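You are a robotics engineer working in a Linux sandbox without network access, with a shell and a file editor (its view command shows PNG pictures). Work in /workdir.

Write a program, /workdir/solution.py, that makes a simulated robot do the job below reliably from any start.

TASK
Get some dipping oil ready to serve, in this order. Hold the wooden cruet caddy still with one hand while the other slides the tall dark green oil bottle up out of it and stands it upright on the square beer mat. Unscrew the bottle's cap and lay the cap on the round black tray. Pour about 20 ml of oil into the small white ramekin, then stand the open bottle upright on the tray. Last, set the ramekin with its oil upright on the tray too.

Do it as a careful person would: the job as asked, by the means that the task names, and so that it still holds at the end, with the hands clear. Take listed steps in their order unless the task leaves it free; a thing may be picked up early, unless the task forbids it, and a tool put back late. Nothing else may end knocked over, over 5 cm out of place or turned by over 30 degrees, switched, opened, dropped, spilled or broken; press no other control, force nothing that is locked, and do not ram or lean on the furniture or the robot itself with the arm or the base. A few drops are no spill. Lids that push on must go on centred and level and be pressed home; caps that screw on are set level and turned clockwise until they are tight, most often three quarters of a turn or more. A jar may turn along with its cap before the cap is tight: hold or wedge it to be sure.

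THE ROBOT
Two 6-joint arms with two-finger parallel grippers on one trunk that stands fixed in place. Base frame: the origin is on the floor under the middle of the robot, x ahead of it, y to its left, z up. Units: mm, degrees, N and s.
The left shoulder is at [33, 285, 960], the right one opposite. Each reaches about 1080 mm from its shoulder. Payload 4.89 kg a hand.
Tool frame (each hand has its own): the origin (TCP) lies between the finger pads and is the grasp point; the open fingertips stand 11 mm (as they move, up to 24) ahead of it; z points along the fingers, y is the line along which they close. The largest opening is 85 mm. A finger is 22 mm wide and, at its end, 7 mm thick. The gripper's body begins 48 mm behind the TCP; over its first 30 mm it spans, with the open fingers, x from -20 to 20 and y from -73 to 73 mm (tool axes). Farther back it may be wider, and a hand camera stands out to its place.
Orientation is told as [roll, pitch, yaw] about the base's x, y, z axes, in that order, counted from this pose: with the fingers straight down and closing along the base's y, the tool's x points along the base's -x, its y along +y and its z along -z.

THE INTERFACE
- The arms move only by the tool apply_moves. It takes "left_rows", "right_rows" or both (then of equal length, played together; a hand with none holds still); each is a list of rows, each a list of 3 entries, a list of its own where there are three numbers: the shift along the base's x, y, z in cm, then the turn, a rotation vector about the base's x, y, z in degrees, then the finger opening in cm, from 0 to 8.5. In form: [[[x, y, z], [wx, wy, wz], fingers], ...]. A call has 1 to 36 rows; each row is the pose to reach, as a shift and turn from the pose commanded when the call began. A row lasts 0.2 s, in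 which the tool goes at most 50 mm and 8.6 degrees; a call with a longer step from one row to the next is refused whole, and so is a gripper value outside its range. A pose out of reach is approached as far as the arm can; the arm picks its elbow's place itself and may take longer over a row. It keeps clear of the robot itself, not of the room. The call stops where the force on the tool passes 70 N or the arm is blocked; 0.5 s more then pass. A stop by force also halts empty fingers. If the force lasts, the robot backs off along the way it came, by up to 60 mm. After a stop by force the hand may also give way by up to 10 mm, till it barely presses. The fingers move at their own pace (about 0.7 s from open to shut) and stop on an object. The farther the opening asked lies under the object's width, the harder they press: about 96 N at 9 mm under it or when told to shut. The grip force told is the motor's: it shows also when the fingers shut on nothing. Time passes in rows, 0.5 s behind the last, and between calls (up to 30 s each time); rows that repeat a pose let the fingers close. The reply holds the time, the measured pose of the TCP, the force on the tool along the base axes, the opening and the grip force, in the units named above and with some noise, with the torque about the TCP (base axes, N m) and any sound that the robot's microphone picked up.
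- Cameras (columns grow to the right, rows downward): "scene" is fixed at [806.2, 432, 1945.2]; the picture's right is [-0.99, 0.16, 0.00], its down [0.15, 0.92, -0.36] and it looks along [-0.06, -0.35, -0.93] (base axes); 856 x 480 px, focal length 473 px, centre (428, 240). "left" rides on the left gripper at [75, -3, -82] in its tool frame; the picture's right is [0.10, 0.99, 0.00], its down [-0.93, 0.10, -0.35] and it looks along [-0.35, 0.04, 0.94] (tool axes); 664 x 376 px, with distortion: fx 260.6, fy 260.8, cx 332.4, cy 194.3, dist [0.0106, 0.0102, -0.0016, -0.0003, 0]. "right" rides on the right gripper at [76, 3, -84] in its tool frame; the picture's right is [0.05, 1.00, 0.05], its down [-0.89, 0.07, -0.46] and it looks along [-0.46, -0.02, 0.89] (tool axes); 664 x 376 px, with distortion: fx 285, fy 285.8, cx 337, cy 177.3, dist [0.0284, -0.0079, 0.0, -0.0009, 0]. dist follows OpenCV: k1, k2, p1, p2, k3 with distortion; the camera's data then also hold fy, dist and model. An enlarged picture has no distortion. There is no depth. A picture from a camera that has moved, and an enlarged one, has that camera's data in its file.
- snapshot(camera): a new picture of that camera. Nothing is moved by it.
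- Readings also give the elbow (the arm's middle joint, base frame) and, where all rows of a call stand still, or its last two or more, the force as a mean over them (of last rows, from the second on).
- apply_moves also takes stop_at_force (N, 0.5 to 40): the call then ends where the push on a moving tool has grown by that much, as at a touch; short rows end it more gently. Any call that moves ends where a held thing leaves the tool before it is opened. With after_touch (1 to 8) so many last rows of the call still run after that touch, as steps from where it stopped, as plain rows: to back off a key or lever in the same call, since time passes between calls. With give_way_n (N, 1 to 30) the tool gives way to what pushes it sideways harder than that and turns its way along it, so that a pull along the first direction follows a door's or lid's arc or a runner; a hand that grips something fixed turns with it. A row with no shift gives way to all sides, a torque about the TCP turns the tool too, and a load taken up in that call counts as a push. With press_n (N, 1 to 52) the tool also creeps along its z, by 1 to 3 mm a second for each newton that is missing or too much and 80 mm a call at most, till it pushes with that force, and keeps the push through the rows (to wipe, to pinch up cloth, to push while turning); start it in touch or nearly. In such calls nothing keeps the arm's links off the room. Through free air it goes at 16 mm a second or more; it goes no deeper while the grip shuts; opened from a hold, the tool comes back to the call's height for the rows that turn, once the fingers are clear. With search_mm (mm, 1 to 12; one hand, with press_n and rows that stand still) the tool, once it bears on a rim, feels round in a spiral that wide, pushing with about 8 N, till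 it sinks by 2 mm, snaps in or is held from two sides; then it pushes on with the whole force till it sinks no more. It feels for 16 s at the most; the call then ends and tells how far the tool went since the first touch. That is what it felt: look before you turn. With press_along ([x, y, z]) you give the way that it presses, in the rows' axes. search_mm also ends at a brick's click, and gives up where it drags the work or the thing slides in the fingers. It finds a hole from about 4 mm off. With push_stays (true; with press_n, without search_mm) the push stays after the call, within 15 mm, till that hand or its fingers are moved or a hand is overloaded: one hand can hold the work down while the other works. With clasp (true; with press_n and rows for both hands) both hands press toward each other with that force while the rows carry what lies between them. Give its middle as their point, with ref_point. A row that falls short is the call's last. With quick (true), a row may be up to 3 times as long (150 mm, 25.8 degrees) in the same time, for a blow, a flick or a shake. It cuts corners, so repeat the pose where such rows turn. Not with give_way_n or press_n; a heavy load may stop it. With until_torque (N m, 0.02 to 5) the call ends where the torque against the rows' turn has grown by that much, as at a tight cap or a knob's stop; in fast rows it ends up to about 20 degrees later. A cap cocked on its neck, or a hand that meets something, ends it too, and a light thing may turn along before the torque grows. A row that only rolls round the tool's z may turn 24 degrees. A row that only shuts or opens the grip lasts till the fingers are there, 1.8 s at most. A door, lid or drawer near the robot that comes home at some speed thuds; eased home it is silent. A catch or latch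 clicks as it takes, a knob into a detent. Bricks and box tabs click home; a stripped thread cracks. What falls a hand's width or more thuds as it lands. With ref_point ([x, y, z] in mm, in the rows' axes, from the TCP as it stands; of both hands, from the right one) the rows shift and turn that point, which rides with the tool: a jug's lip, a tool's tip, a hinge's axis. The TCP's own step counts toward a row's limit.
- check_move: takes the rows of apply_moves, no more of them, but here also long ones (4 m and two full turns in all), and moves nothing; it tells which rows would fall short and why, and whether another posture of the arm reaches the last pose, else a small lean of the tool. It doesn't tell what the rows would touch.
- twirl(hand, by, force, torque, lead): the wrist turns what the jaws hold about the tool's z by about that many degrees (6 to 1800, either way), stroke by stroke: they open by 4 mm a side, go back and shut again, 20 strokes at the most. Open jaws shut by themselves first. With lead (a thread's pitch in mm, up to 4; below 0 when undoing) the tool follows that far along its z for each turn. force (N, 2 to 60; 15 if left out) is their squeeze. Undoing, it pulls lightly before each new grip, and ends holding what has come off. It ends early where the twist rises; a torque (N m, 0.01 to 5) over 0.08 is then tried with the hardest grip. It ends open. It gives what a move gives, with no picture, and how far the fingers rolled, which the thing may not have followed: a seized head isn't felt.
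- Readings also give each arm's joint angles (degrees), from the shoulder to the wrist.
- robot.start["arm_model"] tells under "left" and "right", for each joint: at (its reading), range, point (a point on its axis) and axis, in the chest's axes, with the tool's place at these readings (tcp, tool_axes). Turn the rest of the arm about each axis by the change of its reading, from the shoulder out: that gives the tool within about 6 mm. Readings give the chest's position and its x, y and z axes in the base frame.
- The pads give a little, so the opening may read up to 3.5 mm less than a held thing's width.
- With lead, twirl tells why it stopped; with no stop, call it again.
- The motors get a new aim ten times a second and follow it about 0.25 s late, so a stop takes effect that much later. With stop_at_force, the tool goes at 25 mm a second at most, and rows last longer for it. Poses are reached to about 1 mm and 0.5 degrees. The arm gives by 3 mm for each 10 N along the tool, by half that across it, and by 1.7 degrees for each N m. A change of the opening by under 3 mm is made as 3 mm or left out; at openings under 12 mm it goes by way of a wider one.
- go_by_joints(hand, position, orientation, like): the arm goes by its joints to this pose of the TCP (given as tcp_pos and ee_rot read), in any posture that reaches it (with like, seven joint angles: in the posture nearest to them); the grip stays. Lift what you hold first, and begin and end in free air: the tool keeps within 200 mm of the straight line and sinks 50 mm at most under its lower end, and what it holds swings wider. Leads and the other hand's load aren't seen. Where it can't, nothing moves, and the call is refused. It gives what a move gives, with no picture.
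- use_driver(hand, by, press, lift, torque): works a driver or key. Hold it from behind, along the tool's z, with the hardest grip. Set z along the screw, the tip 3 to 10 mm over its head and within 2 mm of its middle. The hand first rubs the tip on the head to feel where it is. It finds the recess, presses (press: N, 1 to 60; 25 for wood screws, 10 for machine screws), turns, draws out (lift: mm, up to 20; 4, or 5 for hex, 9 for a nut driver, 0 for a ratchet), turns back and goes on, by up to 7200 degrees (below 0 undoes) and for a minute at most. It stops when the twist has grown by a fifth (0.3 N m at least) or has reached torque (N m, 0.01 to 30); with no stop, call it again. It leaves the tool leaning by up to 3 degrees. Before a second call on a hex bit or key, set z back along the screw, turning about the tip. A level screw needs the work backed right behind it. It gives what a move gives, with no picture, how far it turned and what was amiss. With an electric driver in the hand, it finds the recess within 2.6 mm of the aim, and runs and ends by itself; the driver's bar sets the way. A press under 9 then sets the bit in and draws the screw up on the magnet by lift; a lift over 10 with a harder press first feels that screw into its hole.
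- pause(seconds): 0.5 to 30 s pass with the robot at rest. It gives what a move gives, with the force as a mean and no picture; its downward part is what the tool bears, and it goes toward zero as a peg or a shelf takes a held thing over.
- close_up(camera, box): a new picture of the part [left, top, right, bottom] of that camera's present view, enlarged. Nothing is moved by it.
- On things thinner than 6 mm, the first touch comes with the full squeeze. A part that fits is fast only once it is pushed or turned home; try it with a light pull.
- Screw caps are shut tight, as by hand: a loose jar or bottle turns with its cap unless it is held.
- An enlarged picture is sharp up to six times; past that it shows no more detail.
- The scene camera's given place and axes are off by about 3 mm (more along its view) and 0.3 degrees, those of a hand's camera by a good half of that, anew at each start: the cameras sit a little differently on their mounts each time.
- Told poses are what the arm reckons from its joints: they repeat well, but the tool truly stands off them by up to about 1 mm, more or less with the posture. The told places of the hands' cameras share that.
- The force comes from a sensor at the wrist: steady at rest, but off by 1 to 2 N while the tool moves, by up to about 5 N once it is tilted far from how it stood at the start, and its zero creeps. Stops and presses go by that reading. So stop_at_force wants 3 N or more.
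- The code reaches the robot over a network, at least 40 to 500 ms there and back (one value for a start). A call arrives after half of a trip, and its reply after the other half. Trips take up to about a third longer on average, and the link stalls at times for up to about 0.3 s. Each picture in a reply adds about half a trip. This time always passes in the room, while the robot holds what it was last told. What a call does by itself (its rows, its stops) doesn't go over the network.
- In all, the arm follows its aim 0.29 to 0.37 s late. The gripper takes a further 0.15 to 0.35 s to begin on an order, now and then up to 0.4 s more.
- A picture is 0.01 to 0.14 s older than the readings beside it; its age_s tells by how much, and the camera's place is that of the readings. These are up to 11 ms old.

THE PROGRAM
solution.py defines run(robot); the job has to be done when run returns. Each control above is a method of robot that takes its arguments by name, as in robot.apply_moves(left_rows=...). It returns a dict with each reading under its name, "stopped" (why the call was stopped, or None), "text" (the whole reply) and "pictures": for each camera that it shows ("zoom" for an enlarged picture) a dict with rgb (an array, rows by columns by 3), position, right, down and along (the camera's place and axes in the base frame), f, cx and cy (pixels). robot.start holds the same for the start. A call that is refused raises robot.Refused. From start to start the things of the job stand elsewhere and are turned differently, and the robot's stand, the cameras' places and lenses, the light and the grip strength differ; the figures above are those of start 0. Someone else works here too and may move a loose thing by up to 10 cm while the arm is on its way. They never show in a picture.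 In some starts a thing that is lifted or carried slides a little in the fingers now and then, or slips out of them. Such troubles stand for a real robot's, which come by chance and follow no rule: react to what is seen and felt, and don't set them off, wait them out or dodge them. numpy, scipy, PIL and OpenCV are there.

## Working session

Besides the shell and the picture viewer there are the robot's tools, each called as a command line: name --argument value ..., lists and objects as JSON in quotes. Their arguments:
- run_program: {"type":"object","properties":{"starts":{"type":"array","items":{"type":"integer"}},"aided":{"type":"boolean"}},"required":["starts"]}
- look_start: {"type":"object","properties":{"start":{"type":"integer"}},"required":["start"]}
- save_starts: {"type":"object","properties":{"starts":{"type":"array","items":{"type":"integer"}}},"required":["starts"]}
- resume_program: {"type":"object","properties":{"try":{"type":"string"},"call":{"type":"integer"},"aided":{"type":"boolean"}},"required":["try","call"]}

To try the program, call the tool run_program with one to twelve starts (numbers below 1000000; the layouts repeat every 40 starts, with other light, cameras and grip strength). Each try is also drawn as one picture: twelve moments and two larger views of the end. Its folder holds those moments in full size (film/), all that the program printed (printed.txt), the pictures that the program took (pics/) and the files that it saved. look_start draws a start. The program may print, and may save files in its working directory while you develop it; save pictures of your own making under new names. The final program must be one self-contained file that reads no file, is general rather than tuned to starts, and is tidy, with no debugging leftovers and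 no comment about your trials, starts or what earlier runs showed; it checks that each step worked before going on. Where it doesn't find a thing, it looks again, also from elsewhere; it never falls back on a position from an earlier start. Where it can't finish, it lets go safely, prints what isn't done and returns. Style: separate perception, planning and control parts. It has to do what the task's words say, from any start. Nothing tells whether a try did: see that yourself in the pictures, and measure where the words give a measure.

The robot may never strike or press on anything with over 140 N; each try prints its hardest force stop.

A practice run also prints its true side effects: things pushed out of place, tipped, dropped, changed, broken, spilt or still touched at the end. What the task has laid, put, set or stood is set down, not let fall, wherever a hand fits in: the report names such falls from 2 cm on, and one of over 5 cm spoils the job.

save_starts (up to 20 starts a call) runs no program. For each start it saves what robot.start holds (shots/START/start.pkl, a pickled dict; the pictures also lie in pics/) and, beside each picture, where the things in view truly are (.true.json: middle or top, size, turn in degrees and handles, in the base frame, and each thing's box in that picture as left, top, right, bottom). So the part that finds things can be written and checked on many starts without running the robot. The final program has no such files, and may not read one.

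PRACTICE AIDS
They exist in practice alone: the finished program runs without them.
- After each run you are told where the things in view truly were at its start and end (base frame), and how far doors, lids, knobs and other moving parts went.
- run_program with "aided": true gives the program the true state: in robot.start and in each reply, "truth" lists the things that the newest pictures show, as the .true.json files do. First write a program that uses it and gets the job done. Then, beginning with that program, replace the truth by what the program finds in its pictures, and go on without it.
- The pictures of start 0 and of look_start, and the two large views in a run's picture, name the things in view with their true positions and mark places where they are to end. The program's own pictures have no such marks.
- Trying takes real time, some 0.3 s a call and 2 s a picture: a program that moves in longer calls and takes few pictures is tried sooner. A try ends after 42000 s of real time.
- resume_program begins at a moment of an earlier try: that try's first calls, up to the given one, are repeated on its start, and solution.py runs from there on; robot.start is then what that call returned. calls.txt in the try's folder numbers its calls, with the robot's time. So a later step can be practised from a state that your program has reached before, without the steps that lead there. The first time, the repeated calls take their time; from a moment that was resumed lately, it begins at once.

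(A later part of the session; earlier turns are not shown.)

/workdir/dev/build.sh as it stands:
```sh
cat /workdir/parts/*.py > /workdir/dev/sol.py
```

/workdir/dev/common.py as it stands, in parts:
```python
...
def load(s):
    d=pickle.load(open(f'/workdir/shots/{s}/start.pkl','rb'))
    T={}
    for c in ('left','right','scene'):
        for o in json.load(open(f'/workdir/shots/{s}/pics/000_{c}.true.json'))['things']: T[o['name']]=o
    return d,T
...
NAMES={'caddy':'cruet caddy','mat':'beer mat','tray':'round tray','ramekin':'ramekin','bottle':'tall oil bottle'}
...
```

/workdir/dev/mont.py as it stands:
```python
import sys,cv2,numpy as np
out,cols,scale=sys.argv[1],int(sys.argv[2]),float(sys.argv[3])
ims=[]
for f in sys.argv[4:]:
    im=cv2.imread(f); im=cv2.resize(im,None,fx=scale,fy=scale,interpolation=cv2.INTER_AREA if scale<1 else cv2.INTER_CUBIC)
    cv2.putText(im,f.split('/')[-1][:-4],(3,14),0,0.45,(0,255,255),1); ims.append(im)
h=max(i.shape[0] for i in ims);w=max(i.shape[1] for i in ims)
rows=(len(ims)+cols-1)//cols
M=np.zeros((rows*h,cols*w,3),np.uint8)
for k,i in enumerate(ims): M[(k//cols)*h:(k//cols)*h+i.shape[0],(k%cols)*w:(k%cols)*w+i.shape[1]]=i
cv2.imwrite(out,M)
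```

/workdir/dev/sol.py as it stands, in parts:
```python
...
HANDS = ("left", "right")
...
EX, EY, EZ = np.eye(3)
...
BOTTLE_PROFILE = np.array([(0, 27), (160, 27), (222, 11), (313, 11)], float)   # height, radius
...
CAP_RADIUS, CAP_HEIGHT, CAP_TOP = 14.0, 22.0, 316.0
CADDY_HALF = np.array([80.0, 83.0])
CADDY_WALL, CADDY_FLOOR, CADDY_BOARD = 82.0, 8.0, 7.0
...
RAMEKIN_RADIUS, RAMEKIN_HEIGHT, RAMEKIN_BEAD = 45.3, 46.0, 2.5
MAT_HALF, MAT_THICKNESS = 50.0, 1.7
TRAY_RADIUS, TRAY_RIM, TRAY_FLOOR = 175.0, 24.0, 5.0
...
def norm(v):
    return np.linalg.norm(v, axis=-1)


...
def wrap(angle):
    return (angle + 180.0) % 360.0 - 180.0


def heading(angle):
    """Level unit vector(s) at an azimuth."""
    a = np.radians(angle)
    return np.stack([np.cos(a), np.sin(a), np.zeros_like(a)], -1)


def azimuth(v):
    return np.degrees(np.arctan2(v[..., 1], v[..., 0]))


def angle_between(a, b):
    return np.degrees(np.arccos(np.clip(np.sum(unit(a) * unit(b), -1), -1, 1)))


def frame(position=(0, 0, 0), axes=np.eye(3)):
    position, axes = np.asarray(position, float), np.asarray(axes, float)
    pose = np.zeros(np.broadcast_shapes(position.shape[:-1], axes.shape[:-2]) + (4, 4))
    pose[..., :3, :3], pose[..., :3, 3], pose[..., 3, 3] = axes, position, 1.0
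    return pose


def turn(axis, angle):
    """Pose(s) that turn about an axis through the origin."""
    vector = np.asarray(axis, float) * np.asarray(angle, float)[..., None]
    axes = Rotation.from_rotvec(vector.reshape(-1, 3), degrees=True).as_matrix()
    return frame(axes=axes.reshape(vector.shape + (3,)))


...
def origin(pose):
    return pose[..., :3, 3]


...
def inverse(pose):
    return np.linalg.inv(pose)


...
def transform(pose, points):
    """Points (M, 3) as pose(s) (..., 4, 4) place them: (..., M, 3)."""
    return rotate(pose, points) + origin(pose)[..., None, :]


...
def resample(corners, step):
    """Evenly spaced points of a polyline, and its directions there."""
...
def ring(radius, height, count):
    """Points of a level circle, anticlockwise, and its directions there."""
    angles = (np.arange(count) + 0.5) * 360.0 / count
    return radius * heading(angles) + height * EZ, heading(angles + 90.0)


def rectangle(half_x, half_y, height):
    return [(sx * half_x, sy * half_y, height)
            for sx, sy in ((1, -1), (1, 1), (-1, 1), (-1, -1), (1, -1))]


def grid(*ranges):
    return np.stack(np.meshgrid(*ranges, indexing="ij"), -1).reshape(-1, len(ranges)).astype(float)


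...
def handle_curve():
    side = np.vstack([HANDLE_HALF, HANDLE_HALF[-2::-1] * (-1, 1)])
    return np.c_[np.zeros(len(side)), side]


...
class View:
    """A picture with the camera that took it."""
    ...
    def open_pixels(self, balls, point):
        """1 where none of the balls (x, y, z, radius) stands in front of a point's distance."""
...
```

View /tmp/a.png

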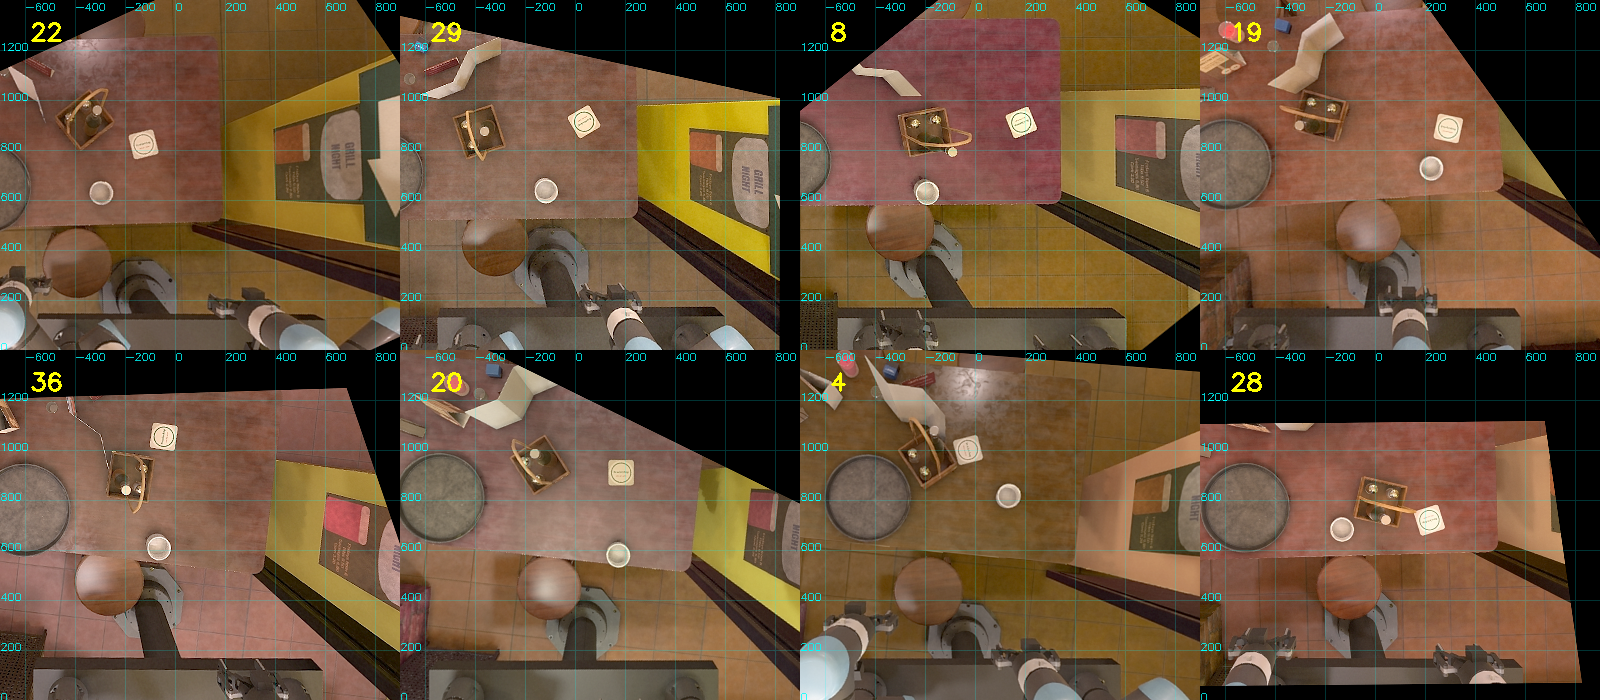

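```bash
cd /workdir && python dev/mont.py /tmp/a.png 2 1.0 shots/22/pics/000_scene.png shots/29/pics/000_scene.png shots/22/pics/000_right.png shots/29/pics/000_right.png; python - <<'E'
import sys;sys.path.insert(0,'/workdir/dev')
from common import *
for s in range(40):
    d,T=load(s);print(s,d['right_tcp_pos'],d['right_joint angles'][0],d['left_tcp_pos'],d['left_joint angles'][0],round(np.mean([T[NAMES[n]]['centre'][1] for n in('caddy','mat','tray','ramekin')])))
E
```

```text
0 [368.6, -119.3, 1259.6] 26.1 [527.5, 190.7, 1200.7] 11.3 28
1 [492.6, -268.1, 1237.3] 2.3 [436.2, 185.9, 1227.6] 14.4 -38
2 [372.2, -110.1, 1249.8] 27.0 [443.7, 167.9, 1254.4] 16.3 -16
3 [379.4, -82.4, 1292.2] 29.8 [501.8, 250.5, 1233.9] 4.6 82
4 [383.0, -59.9, 1213.0] 32.0 [476.0, 295.8, 1262.2] -1.4 128
5 [512.7, -227.8, 1196.7] 7.2 [363.7, 135.7, 1278.4] 24.4 -72
6 [369.2, -118.3, 1272.8] 26.2 [362.9, 138.3, 1260.0] 24.0 -26
7 [518.9, -213.6, 1218.6] 8.8 [368.0, 125.2, 1257.2] 25.5 9
8 [387.2, 4.2, 1215.0] 37.8 [446.5, 397.2, 1207.0] -16.9 243
9 [379.5, -80.6, 1263.6] 30.0 [449.8, 334.4, 1233.3] -7.2 158
10 [515.0, -222.6, 1208.5] 7.9 [438.0, 181.8, 1243.7] 14.8 -61
11 [374.8, -100.6, 1297.9] 28.0 [412.8, 234.3, 1276.1] 8.1 138
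12 [429.7, -198.7, 1262.5] 12.7 [548.0, 299.3, 1201.5] -1.6 -22
13 [492.1, -268.9, 1224.8] 2.1 [359.0, 145.0, 1264.3] 23.3 -46
14 [449.5, -149.9, 1229.6] 18.3 [388.2, 272.7, 1284.8] 2.3 73
15 [353.0, -160.8, 1305.8] 21.5 [555.6, 303.2, 1212.6] -2.0 -24
16 [458.0, -123.3, 1221.6] 21.1 [337.2, 192.2, 1299.7] 17.5 120
17 [427.2, -206.2, 1259.5] 11.7 [506.0, 241.6, 1216.0] 5.6 -40
18 [449.3, -151.8, 1201.4] 18.1 [509.8, 233.8, 1222.3] 6.6 8
19 [462.9, -103.3, 1210.5] 23.0 [406.5, 244.5, 1287.7] 6.7 78
20 [361.3, -141.6, 1274.5] 23.7 [353.4, 160.9, 1281.8] 21.4 76
21 [370.0, -116.3, 1256.2] 26.4 [463.9, 313.8, 1271.5] -4.0 38
22 [387.3, 23.7, 1238.6] 39.5 [432.1, 542.4, 1230.1] -38.2 392
23 [459.0, -120.3, 1221.2] 21.4 [474.3, 297.3, 1235.5] -1.6 86
24 [451.3, -144.5, 1231.8] 18.9 [465.5, 312.2, 1255.7] -3.8 146
25 [515.5, -217.8, 1212.9] 8.3 [367.5, 124.7, 1251.6] 25.5 -84
26 [452.8, -140.6, 1233.7] 19.3 [359.4, 144.4, 1311.8] 23.4 50
27 [442.2, -170.7, 1230.9] 16.0 [513.6, 224.8, 1214.6] 7.5 6
28 [453.6, -138.6, 1219.8] 19.5 [499.1, 333.2, 1237.7] -6.3 112
29 [473.4, 28.7, 1176.5] 34.6 [395.2, 458.9, 1269.3] -30.1 316
30 [414.7, -230.2, 1256.8] 8.6 [444.7, 163.2, 1210.5] 16.9 -122
31 [384.3, -50.3, 1266.2] 32.9 [362.4, 305.6, 1302.7] -3.8 168
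32 [345.0, -177.6, 1300.6] 19.4 [344.4, 179.0, 1291.6] 19.2 -24
33 [448.8, -151.3, 1235.0] 18.2 [438.9, 179.3, 1248.4] 15.1 21
34 [488.6, -274.5, 1240.8] 1.5 [454.0, 137.3, 1214.9] 19.6 -82
35 [464.5, -96.1, 1195.7] 23.7 [447.2, 338.2, 1279.5] -7.9 111
36 [471.1, -57.2, 1181.0] 27.2 [433.6, 354.4, 1266.2] -10.7 227
37 [364.1, -133.6, 1294.4] 24.5 [473.6, 299.4, 1237.3] -1.9 31
38 [497.8, -258.3, 1244.8] 3.7 [367.9, 122.8, 1252.9] 25.7 -113
39 [369.1, -119.0, 1252.6] 26.1 [387.1, 273.9, 1282.3] 2.0 125
```

View /tmp/a.png

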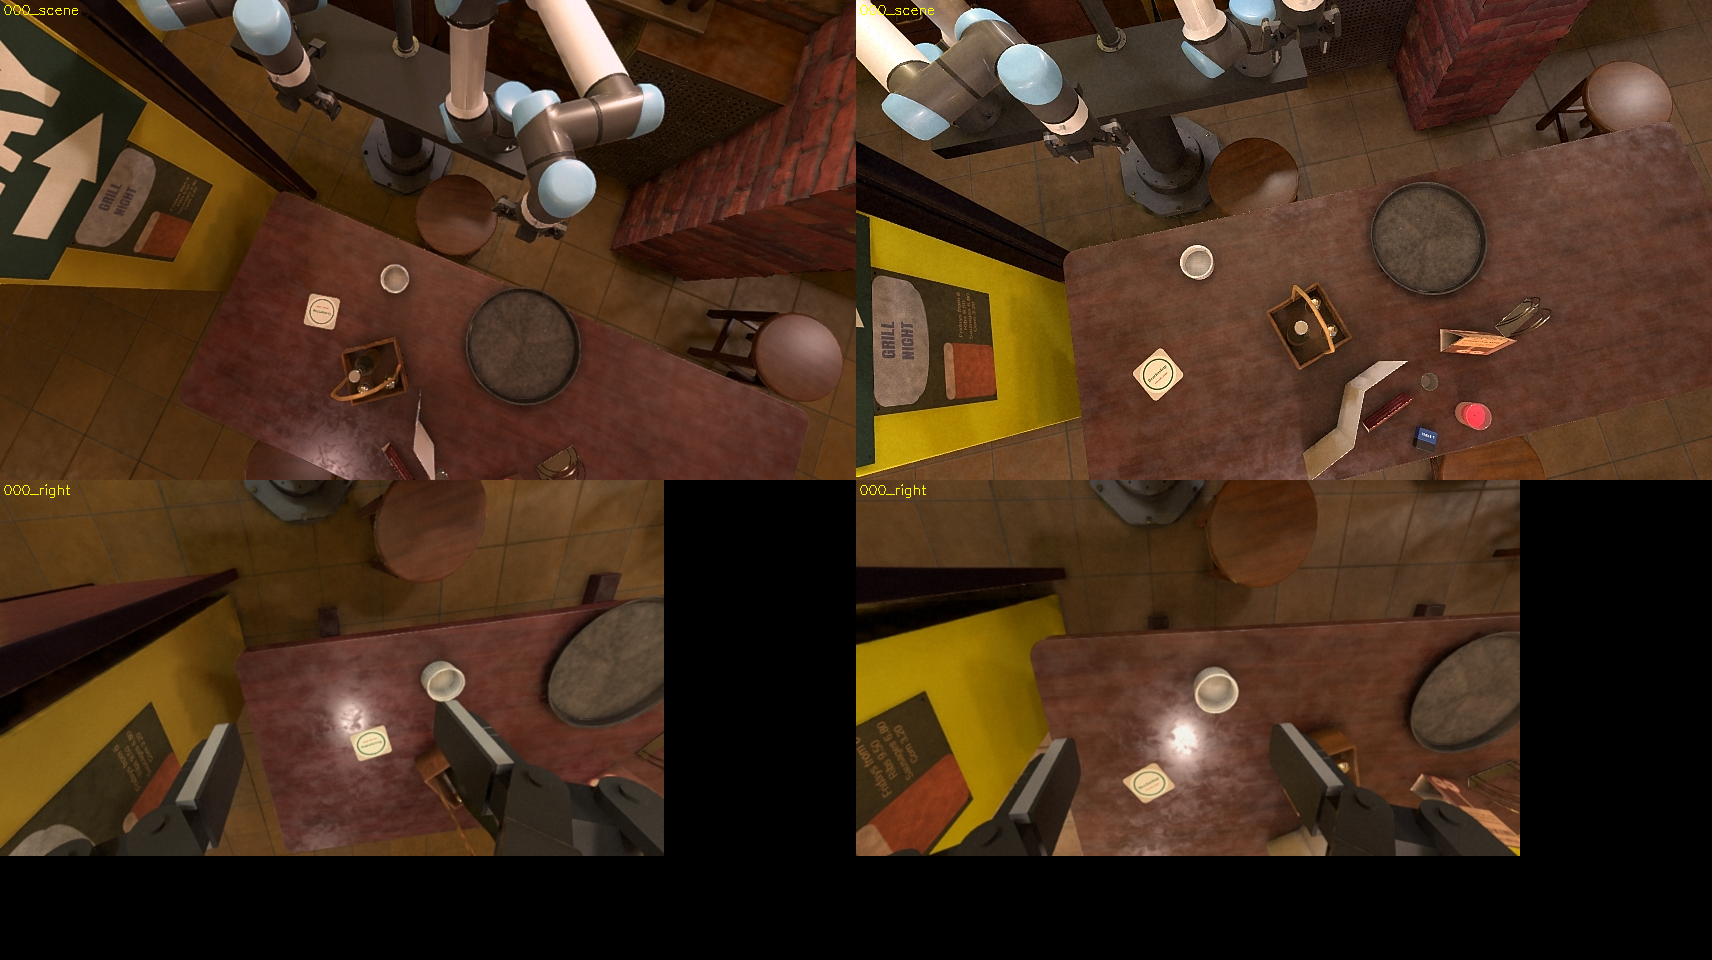

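```bash
cd /workdir && python - <<'E'
import sys;sys.path.insert(0,'/workdir/dev')
from common import *
def bp(s,c,u,v,z=0):
    p=load(s)[0]['pictures'][c];r=np.array(p['along'])+(u-p['cx'])/p['f']*np.array(p['right'])+(v-p['cy'])/p['f']*np.array(p['down']);return (np.array(p['position'])+r*(z-p['position'][2])/r[2]).round()
print(bp(22,'right',237,89),bp(22,'right',238,99),bp(22,'right',232,113),bp(22,'right',244,165),bp(22,'scene',317,192),bp(22,'scene',313,198))
print(bp(29,'right',208,88),bp(29,'right',209,99),bp(29,'right',200,116),bp(29,'right',208,155))
E
```

```text
[ 403. -337.    0.] [ 448. -342.    0.] [ 510. -384.    0.] [ 780. -382.    0.] [ 374. -346.    0.] [ 412. -350.    0.]
[ 392. -386.    0.] [ 437. -390.    0.] [ 509. -443.    0.] [ 690. -441.    0.]
```

```bash
cd /workdir
cat > parts/05_model.py <<'E'
# =============================================================================
# Models of the robot and the things, as balls (x, y, z, radius)
# =============================================================================

GRAIN = 4.5
NO_BALLS = np.zeros((0, 4))
FINGERS_DOWN = np.diag([-1.0, 1.0, -1.0, 1.0])


def balls_at(points, radius):
    points = np.asarray(points, float)
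    return np.concatenate([points, np.broadcast_to(radius, points.shape[:-1])[..., None]], -1)


def placed(pose, balls):
    return balls_at(transform(pose, balls[:, :3]), balls[:, 3])


def bottle_solid():
    heights = np.r_[27.0:220.0:14.0, 226.0:290.0:9.0]
    return np.vstack([balls_at(heights[:, None] * EZ, np.interp(heights, *BOTTLE_PROFILE.T)),
                      balls_at([294.0 * EZ, 304.0 * EZ], 15.5), balls_at(ring(22.5, GRAIN, 10)[0], GRAIN)])


def caddy_solid():
    walls = [resample(rectangle(*(CADDY_HALF - 4.0), height), 7.0)[0]
             for height in np.arange(CADDY_WALL - 4.0, 0.0, -9.0)]
    return np.vstack([balls_at(np.vstack(walls + [resample(handle_curve(), 4.0)[0]]), GRAIN),
                      balls_at(grid([40], [-42, 42], [50, 76]), 22.0)])


SOLIDS = {"bottle": bottle_solid(), "caddy": caddy_solid(), "mat": NO_BALLS,
          "cap": balls_at([CAP_HEIGHT / 2 * EZ], 16.0),
          "tray": balls_at(ring(TRAY_RADIUS - GRAIN, TRAY_RIM - GRAIN, 150)[0], GRAIN),
          "ramekin": balls_at(np.vstack([ring(40.5, height, 26)[0] for height in (5, 24, 41.5)]), GRAIN)}
FOOTPRINTS = {"bottle": ring(27.0, 0, 12)[0], "cap": ring(CAP_RADIUS, 0, 8)[0],
              "ramekin": ring(RAMEKIN_RADIUS, 0, 16)[0], "tray": ring(TRAY_RADIUS, 0, 36)[0],
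              "mat": np.array(rectangle(MAT_HALF, MAT_HALF, 0)), "caddy": np.array(rectangle(*CADDY_HALF, 0))}


def gripper_balls(opening):
    """The gripper with its camera, in the tool frame."""
    half, tip = opening / 2, 26.0 - 13.0 * (opening / 85.0) ** 2.7
    side = np.vstack([balls_at(grid([-6.5, 6.5], [half + 3.5], tip - np.array([4, 13, 23, 33])), GRAIN),
                      balls_at([(0, half + 10, tip - 44), (0, half + 16, tip - 60)], [12.0, 14.0]),
                      balls_at([(0, 16 + 0.5 * half, -50), (0, 44 + 0.22 * half, -72), (0, 18, -74)], 20.0),
                      balls_at([(82, 12, -98), (-42, 6, -100)], 23.0)])
    return np.vstack([side, side * (1, -1, 1, 1), balls_at([(55, 0, -125)], 24.0),
                      balls_at(grid([0], [0], [-112, -145, -180, -215, -255]), [38, 40, 40, 42, 52])])


def tool_axes(yaw, pitch, roll=0.0):
    """The tool pointing along an azimuth and down by pitch; unrolled, its camera is underneath."""
    return turn(EZ, yaw) @ turn(EY, np.asarray(pitch) - 90.0) @ FINGERS_DOWN @ turn(EZ, roll)


def tool_pose(reply, hand):
    axes = Rotation.from_euler("xyz", reply[hand + "_ee_rot"], degrees=True).as_matrix()
    return frame(reply[hand + "_tcp_pos"], axes) @ FINGERS_DOWN


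class Arm:
    """Inverse kinematics of an arm in the posture it starts in: elbow up, wrist unflipped."""

    def __init__(self, hand, start):
        model = start["arm_model"][hand]
        base, _, _, elbow, wrist, bend, centre = np.array(model["point"], float)
        across = np.array(model["axis"][1])
        self.sign = np.sign(model["axis"][0][2])
        self.base = base + start["chest position"]
        self.offset = abs((bend - base) @ across)
        self.upper, self.fore = (norm(np.cross(link, across)) for link in (elbow - base, wrist - elbow))
        self.link = abs((centre - bend) @ model["axis"][5])
        self.tool = (model["tcp"] - bend) @ np.array(model["tool_axes"][2])
        self.limits = np.delete(np.array(model["range"], float), 2, 0) + (4.0, -4.0)
        self.limits[2, 0], self.limits[4, 0] = 12.0, 12.0
        self.mount = inverse(tool_pose(start, hand)) @ View(hand, start["pictures"][hand]).pose

    def posture(self, poses):
        """Joint angles (..., 6) for tool poses, and the balls of the links (..., M, 4)."""
        x, z = poses[..., :3, 0], poses[..., :3, 2]
        centre = origin(poses) - self.tool * z - self.base
        out = np.sqrt(np.maximum(norm(centre[..., :2]) ** 2 - self.offset ** 2, 1.0))
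        swing = azimuth(centre) - self.sign * np.degrees(np.arctan2(self.offset, out))
        ahead, inward = heading(swing), self.sign * heading(swing + 90.0)
        dip = np.arctan2(-np.sum(z * ahead, -1), -z[..., 2])
        link = np.cos(dip)[..., None] * ahead - np.sin(dip)[..., None] * EZ
        out, up = out - self.link * np.cos(dip), centre[..., 2] + self.link * np.sin(dip)
        bend = np.arccos(np.clip((out ** 2 + up ** 2 - self.upper ** 2 - self.fore ** 2)
                                 / (2 * self.upper * self.fore), -1, 1))
        lean = np.arctan2(out, up) - np.arctan2(self.fore * np.sin(bend), self.upper + self.fore * np.cos(bend))
        roll = np.arctan2(self.sign * np.sum(np.cross(x, link) * z, -1), -np.sum(x * link, -1))
        angles = np.stack([self.sign * swing, np.degrees(lean), np.degrees(bend),
                           wrap(np.degrees(lean + bend - dip) - 100.0) + 100.0,
                           angle_between(z, inward), np.degrees(roll)], -1)

        elbow = self.upper * (np.sin(lean)[..., None] * ahead + np.cos(lean)[..., None] * EZ)
        wrist = out[..., None] * ahead + up[..., None] * EZ
        parts = [(elbow, 62.0), (wrist - 8.0 * inward, 52.0), (wrist + 65.0 * inward, 44.0),
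                 (wrist + self.offset * inward - 12.0 * link, 52.0), (wrist + self.offset * inward + 45.0 * link, 44.0)]
        parts += [(elbow + share * (wrist - elbow), 46.0) for share in np.arange(1, 8) / 8]
        parts += [(share * elbow + 150.0 * inward, 70.0) for share in (0.25, 0.5, 0.75, 1.0)]
        points, radii = zip(*parts)
        return angles, balls_at(self.base + np.stack(points, -2), radii)

    def leeway(self, angles):
        """Degrees to the nearest joint limit; below zero the pose is out of reach."""
        return np.minimum(angles - self.limits[:, 0], self.limits[:, 1] - angles).min(-1)


class World:
    """What is known of the room and the robot."""

    def __init__(self, start):
        self.arms = {hand: Arm(hand, start) for hand in HANDS}
        self.tools, self.openings = {}, {}
        self.poses = {}             # thing -> pose
        self.held = {}              # hand -> (thing, tool pose in the thing's frame)
        self.capped = True
        self.table_z = self.middle = None
        self.clutter = NO_BALLS
        self.update(start)

    def update(self, reply):
        for hand in HANDS:
            self.tools[hand], self.openings[hand] = tool_pose(reply, hand), max(reply[hand + "_grip_width"], 0.0)
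        for hand, (name, grip) in self.held.items():
            self.poses[name] = self.tools[hand] @ inverse(grip)

    def set_pose(self, name, pose):
        self.poses[name] = pose
        if self.holder(name):
            self.attach(self.holder(name), name)

    def attach(self, hand, name):
        self.held[hand] = name, inverse(self.poses[name]) @ self.tools[hand]

    def holder(self, name):
        return next((hand for hand, (held, _) in self.held.items() if held == name), None)

    def position(self, name):
        return origin(self.poses[name])

    def footprint(self, name):
        return transform(self.poses[name], FOOTPRINTS[name])

    def gear(self, hand):
        """The gripper and its load, in the tool frame."""
        balls = gripper_balls(self.openings[hand])
        if hand in self.held:
            name, grip = self.held[hand]
            balls = np.vstack([balls, placed(inverse(grip), SOLIDS[name])])
        return balls

    def arm_balls(self, hand):
        tool = self.tools[hand]
        return np.vstack([self.arms[hand].posture(tool)[1], placed(tool, gripper_balls(self.openings[hand]))])

    def thing_balls(self, without=()):
        return np.vstack([NO_BALLS] + [placed(pose, SOLIDS[name])
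                                       for name, pose in self.poses.items() if name not in without])


E
sh dev/build.sh; cat > dev/t4.py <<'E'
import sys,time;sys.path.insert(0,'/workdir/dev')
from common import *
import sol as S
ims=[]
for s in [0,4,13,36]:
    d,T=load(s);o=pickle.load(open(f'runs/010_start{s}/out.pkl','rb'));W=S.World(d);W.update(o['r'])
    for h in S.HANDS:
        a=W.arms[h];print(np.round([a.offset,a.upper,a.fore,a.link,a.tool],1),(a.posture(W.tools[h])[0]-np.delete(o['r'][h+'_joint angles'],2)).round(2))
    row=[]
    for c in ('scene','left' if s in(0,13) else 'right'):
        v=S.View(c,o[c]);m=v.open_pixels(np.vstack([W.arm_balls(h) for h in S.HANDS]),np.array([900,0,-3000.]))
        im=(255*(v.rgb/255)**.7).astype(np.uint8);e=m!=cv2.erode(m,np.ones((3,3)));im[e]=(0,255,0);row.append(np.pad(im,((0,480-im.shape[0]),(0,0),(0,0))))
    ims.append(np.hstack(row))
cv2.imwrite('/tmp/a.png',np.vstack(ims[:3])[...,::-1])
E
python dev/t4.py
```

```text
[134.  425.  392.  100.1 242. ] [-0.04 -0.06  0.11  0.06 -0.06 -0.05]
[134.1 425.  392.  100.  242.1] [-0.05 -0.06  0.08  0.01 -0.06 -0.06]
[134.  425.  392.  100.1 242.1] [-0.05 -0.07  0.04  0.06 -0.01  0.08]
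[134.  425.  392.  100.  242.1] [ 0.02  0.01  0.03 -0.    0.1   0.01]
[134.  425.1 392.  100.  242. ] [0.05 0.02 0.01 0.07 0.04 0.08]
[134. 425. 392. 100. 242.] [ 0.06  0.04 -0.05 -0.02  0.06  0.03]
[134.  425.  392.1 100.  242. ] [ 0.01  0.03 -0.01  0.    0.02  0.04]
[133.9 425.  392.  100.  242. ] [-0.03 -0.02  0.03 -0.05 -0.12 -0.03]
```

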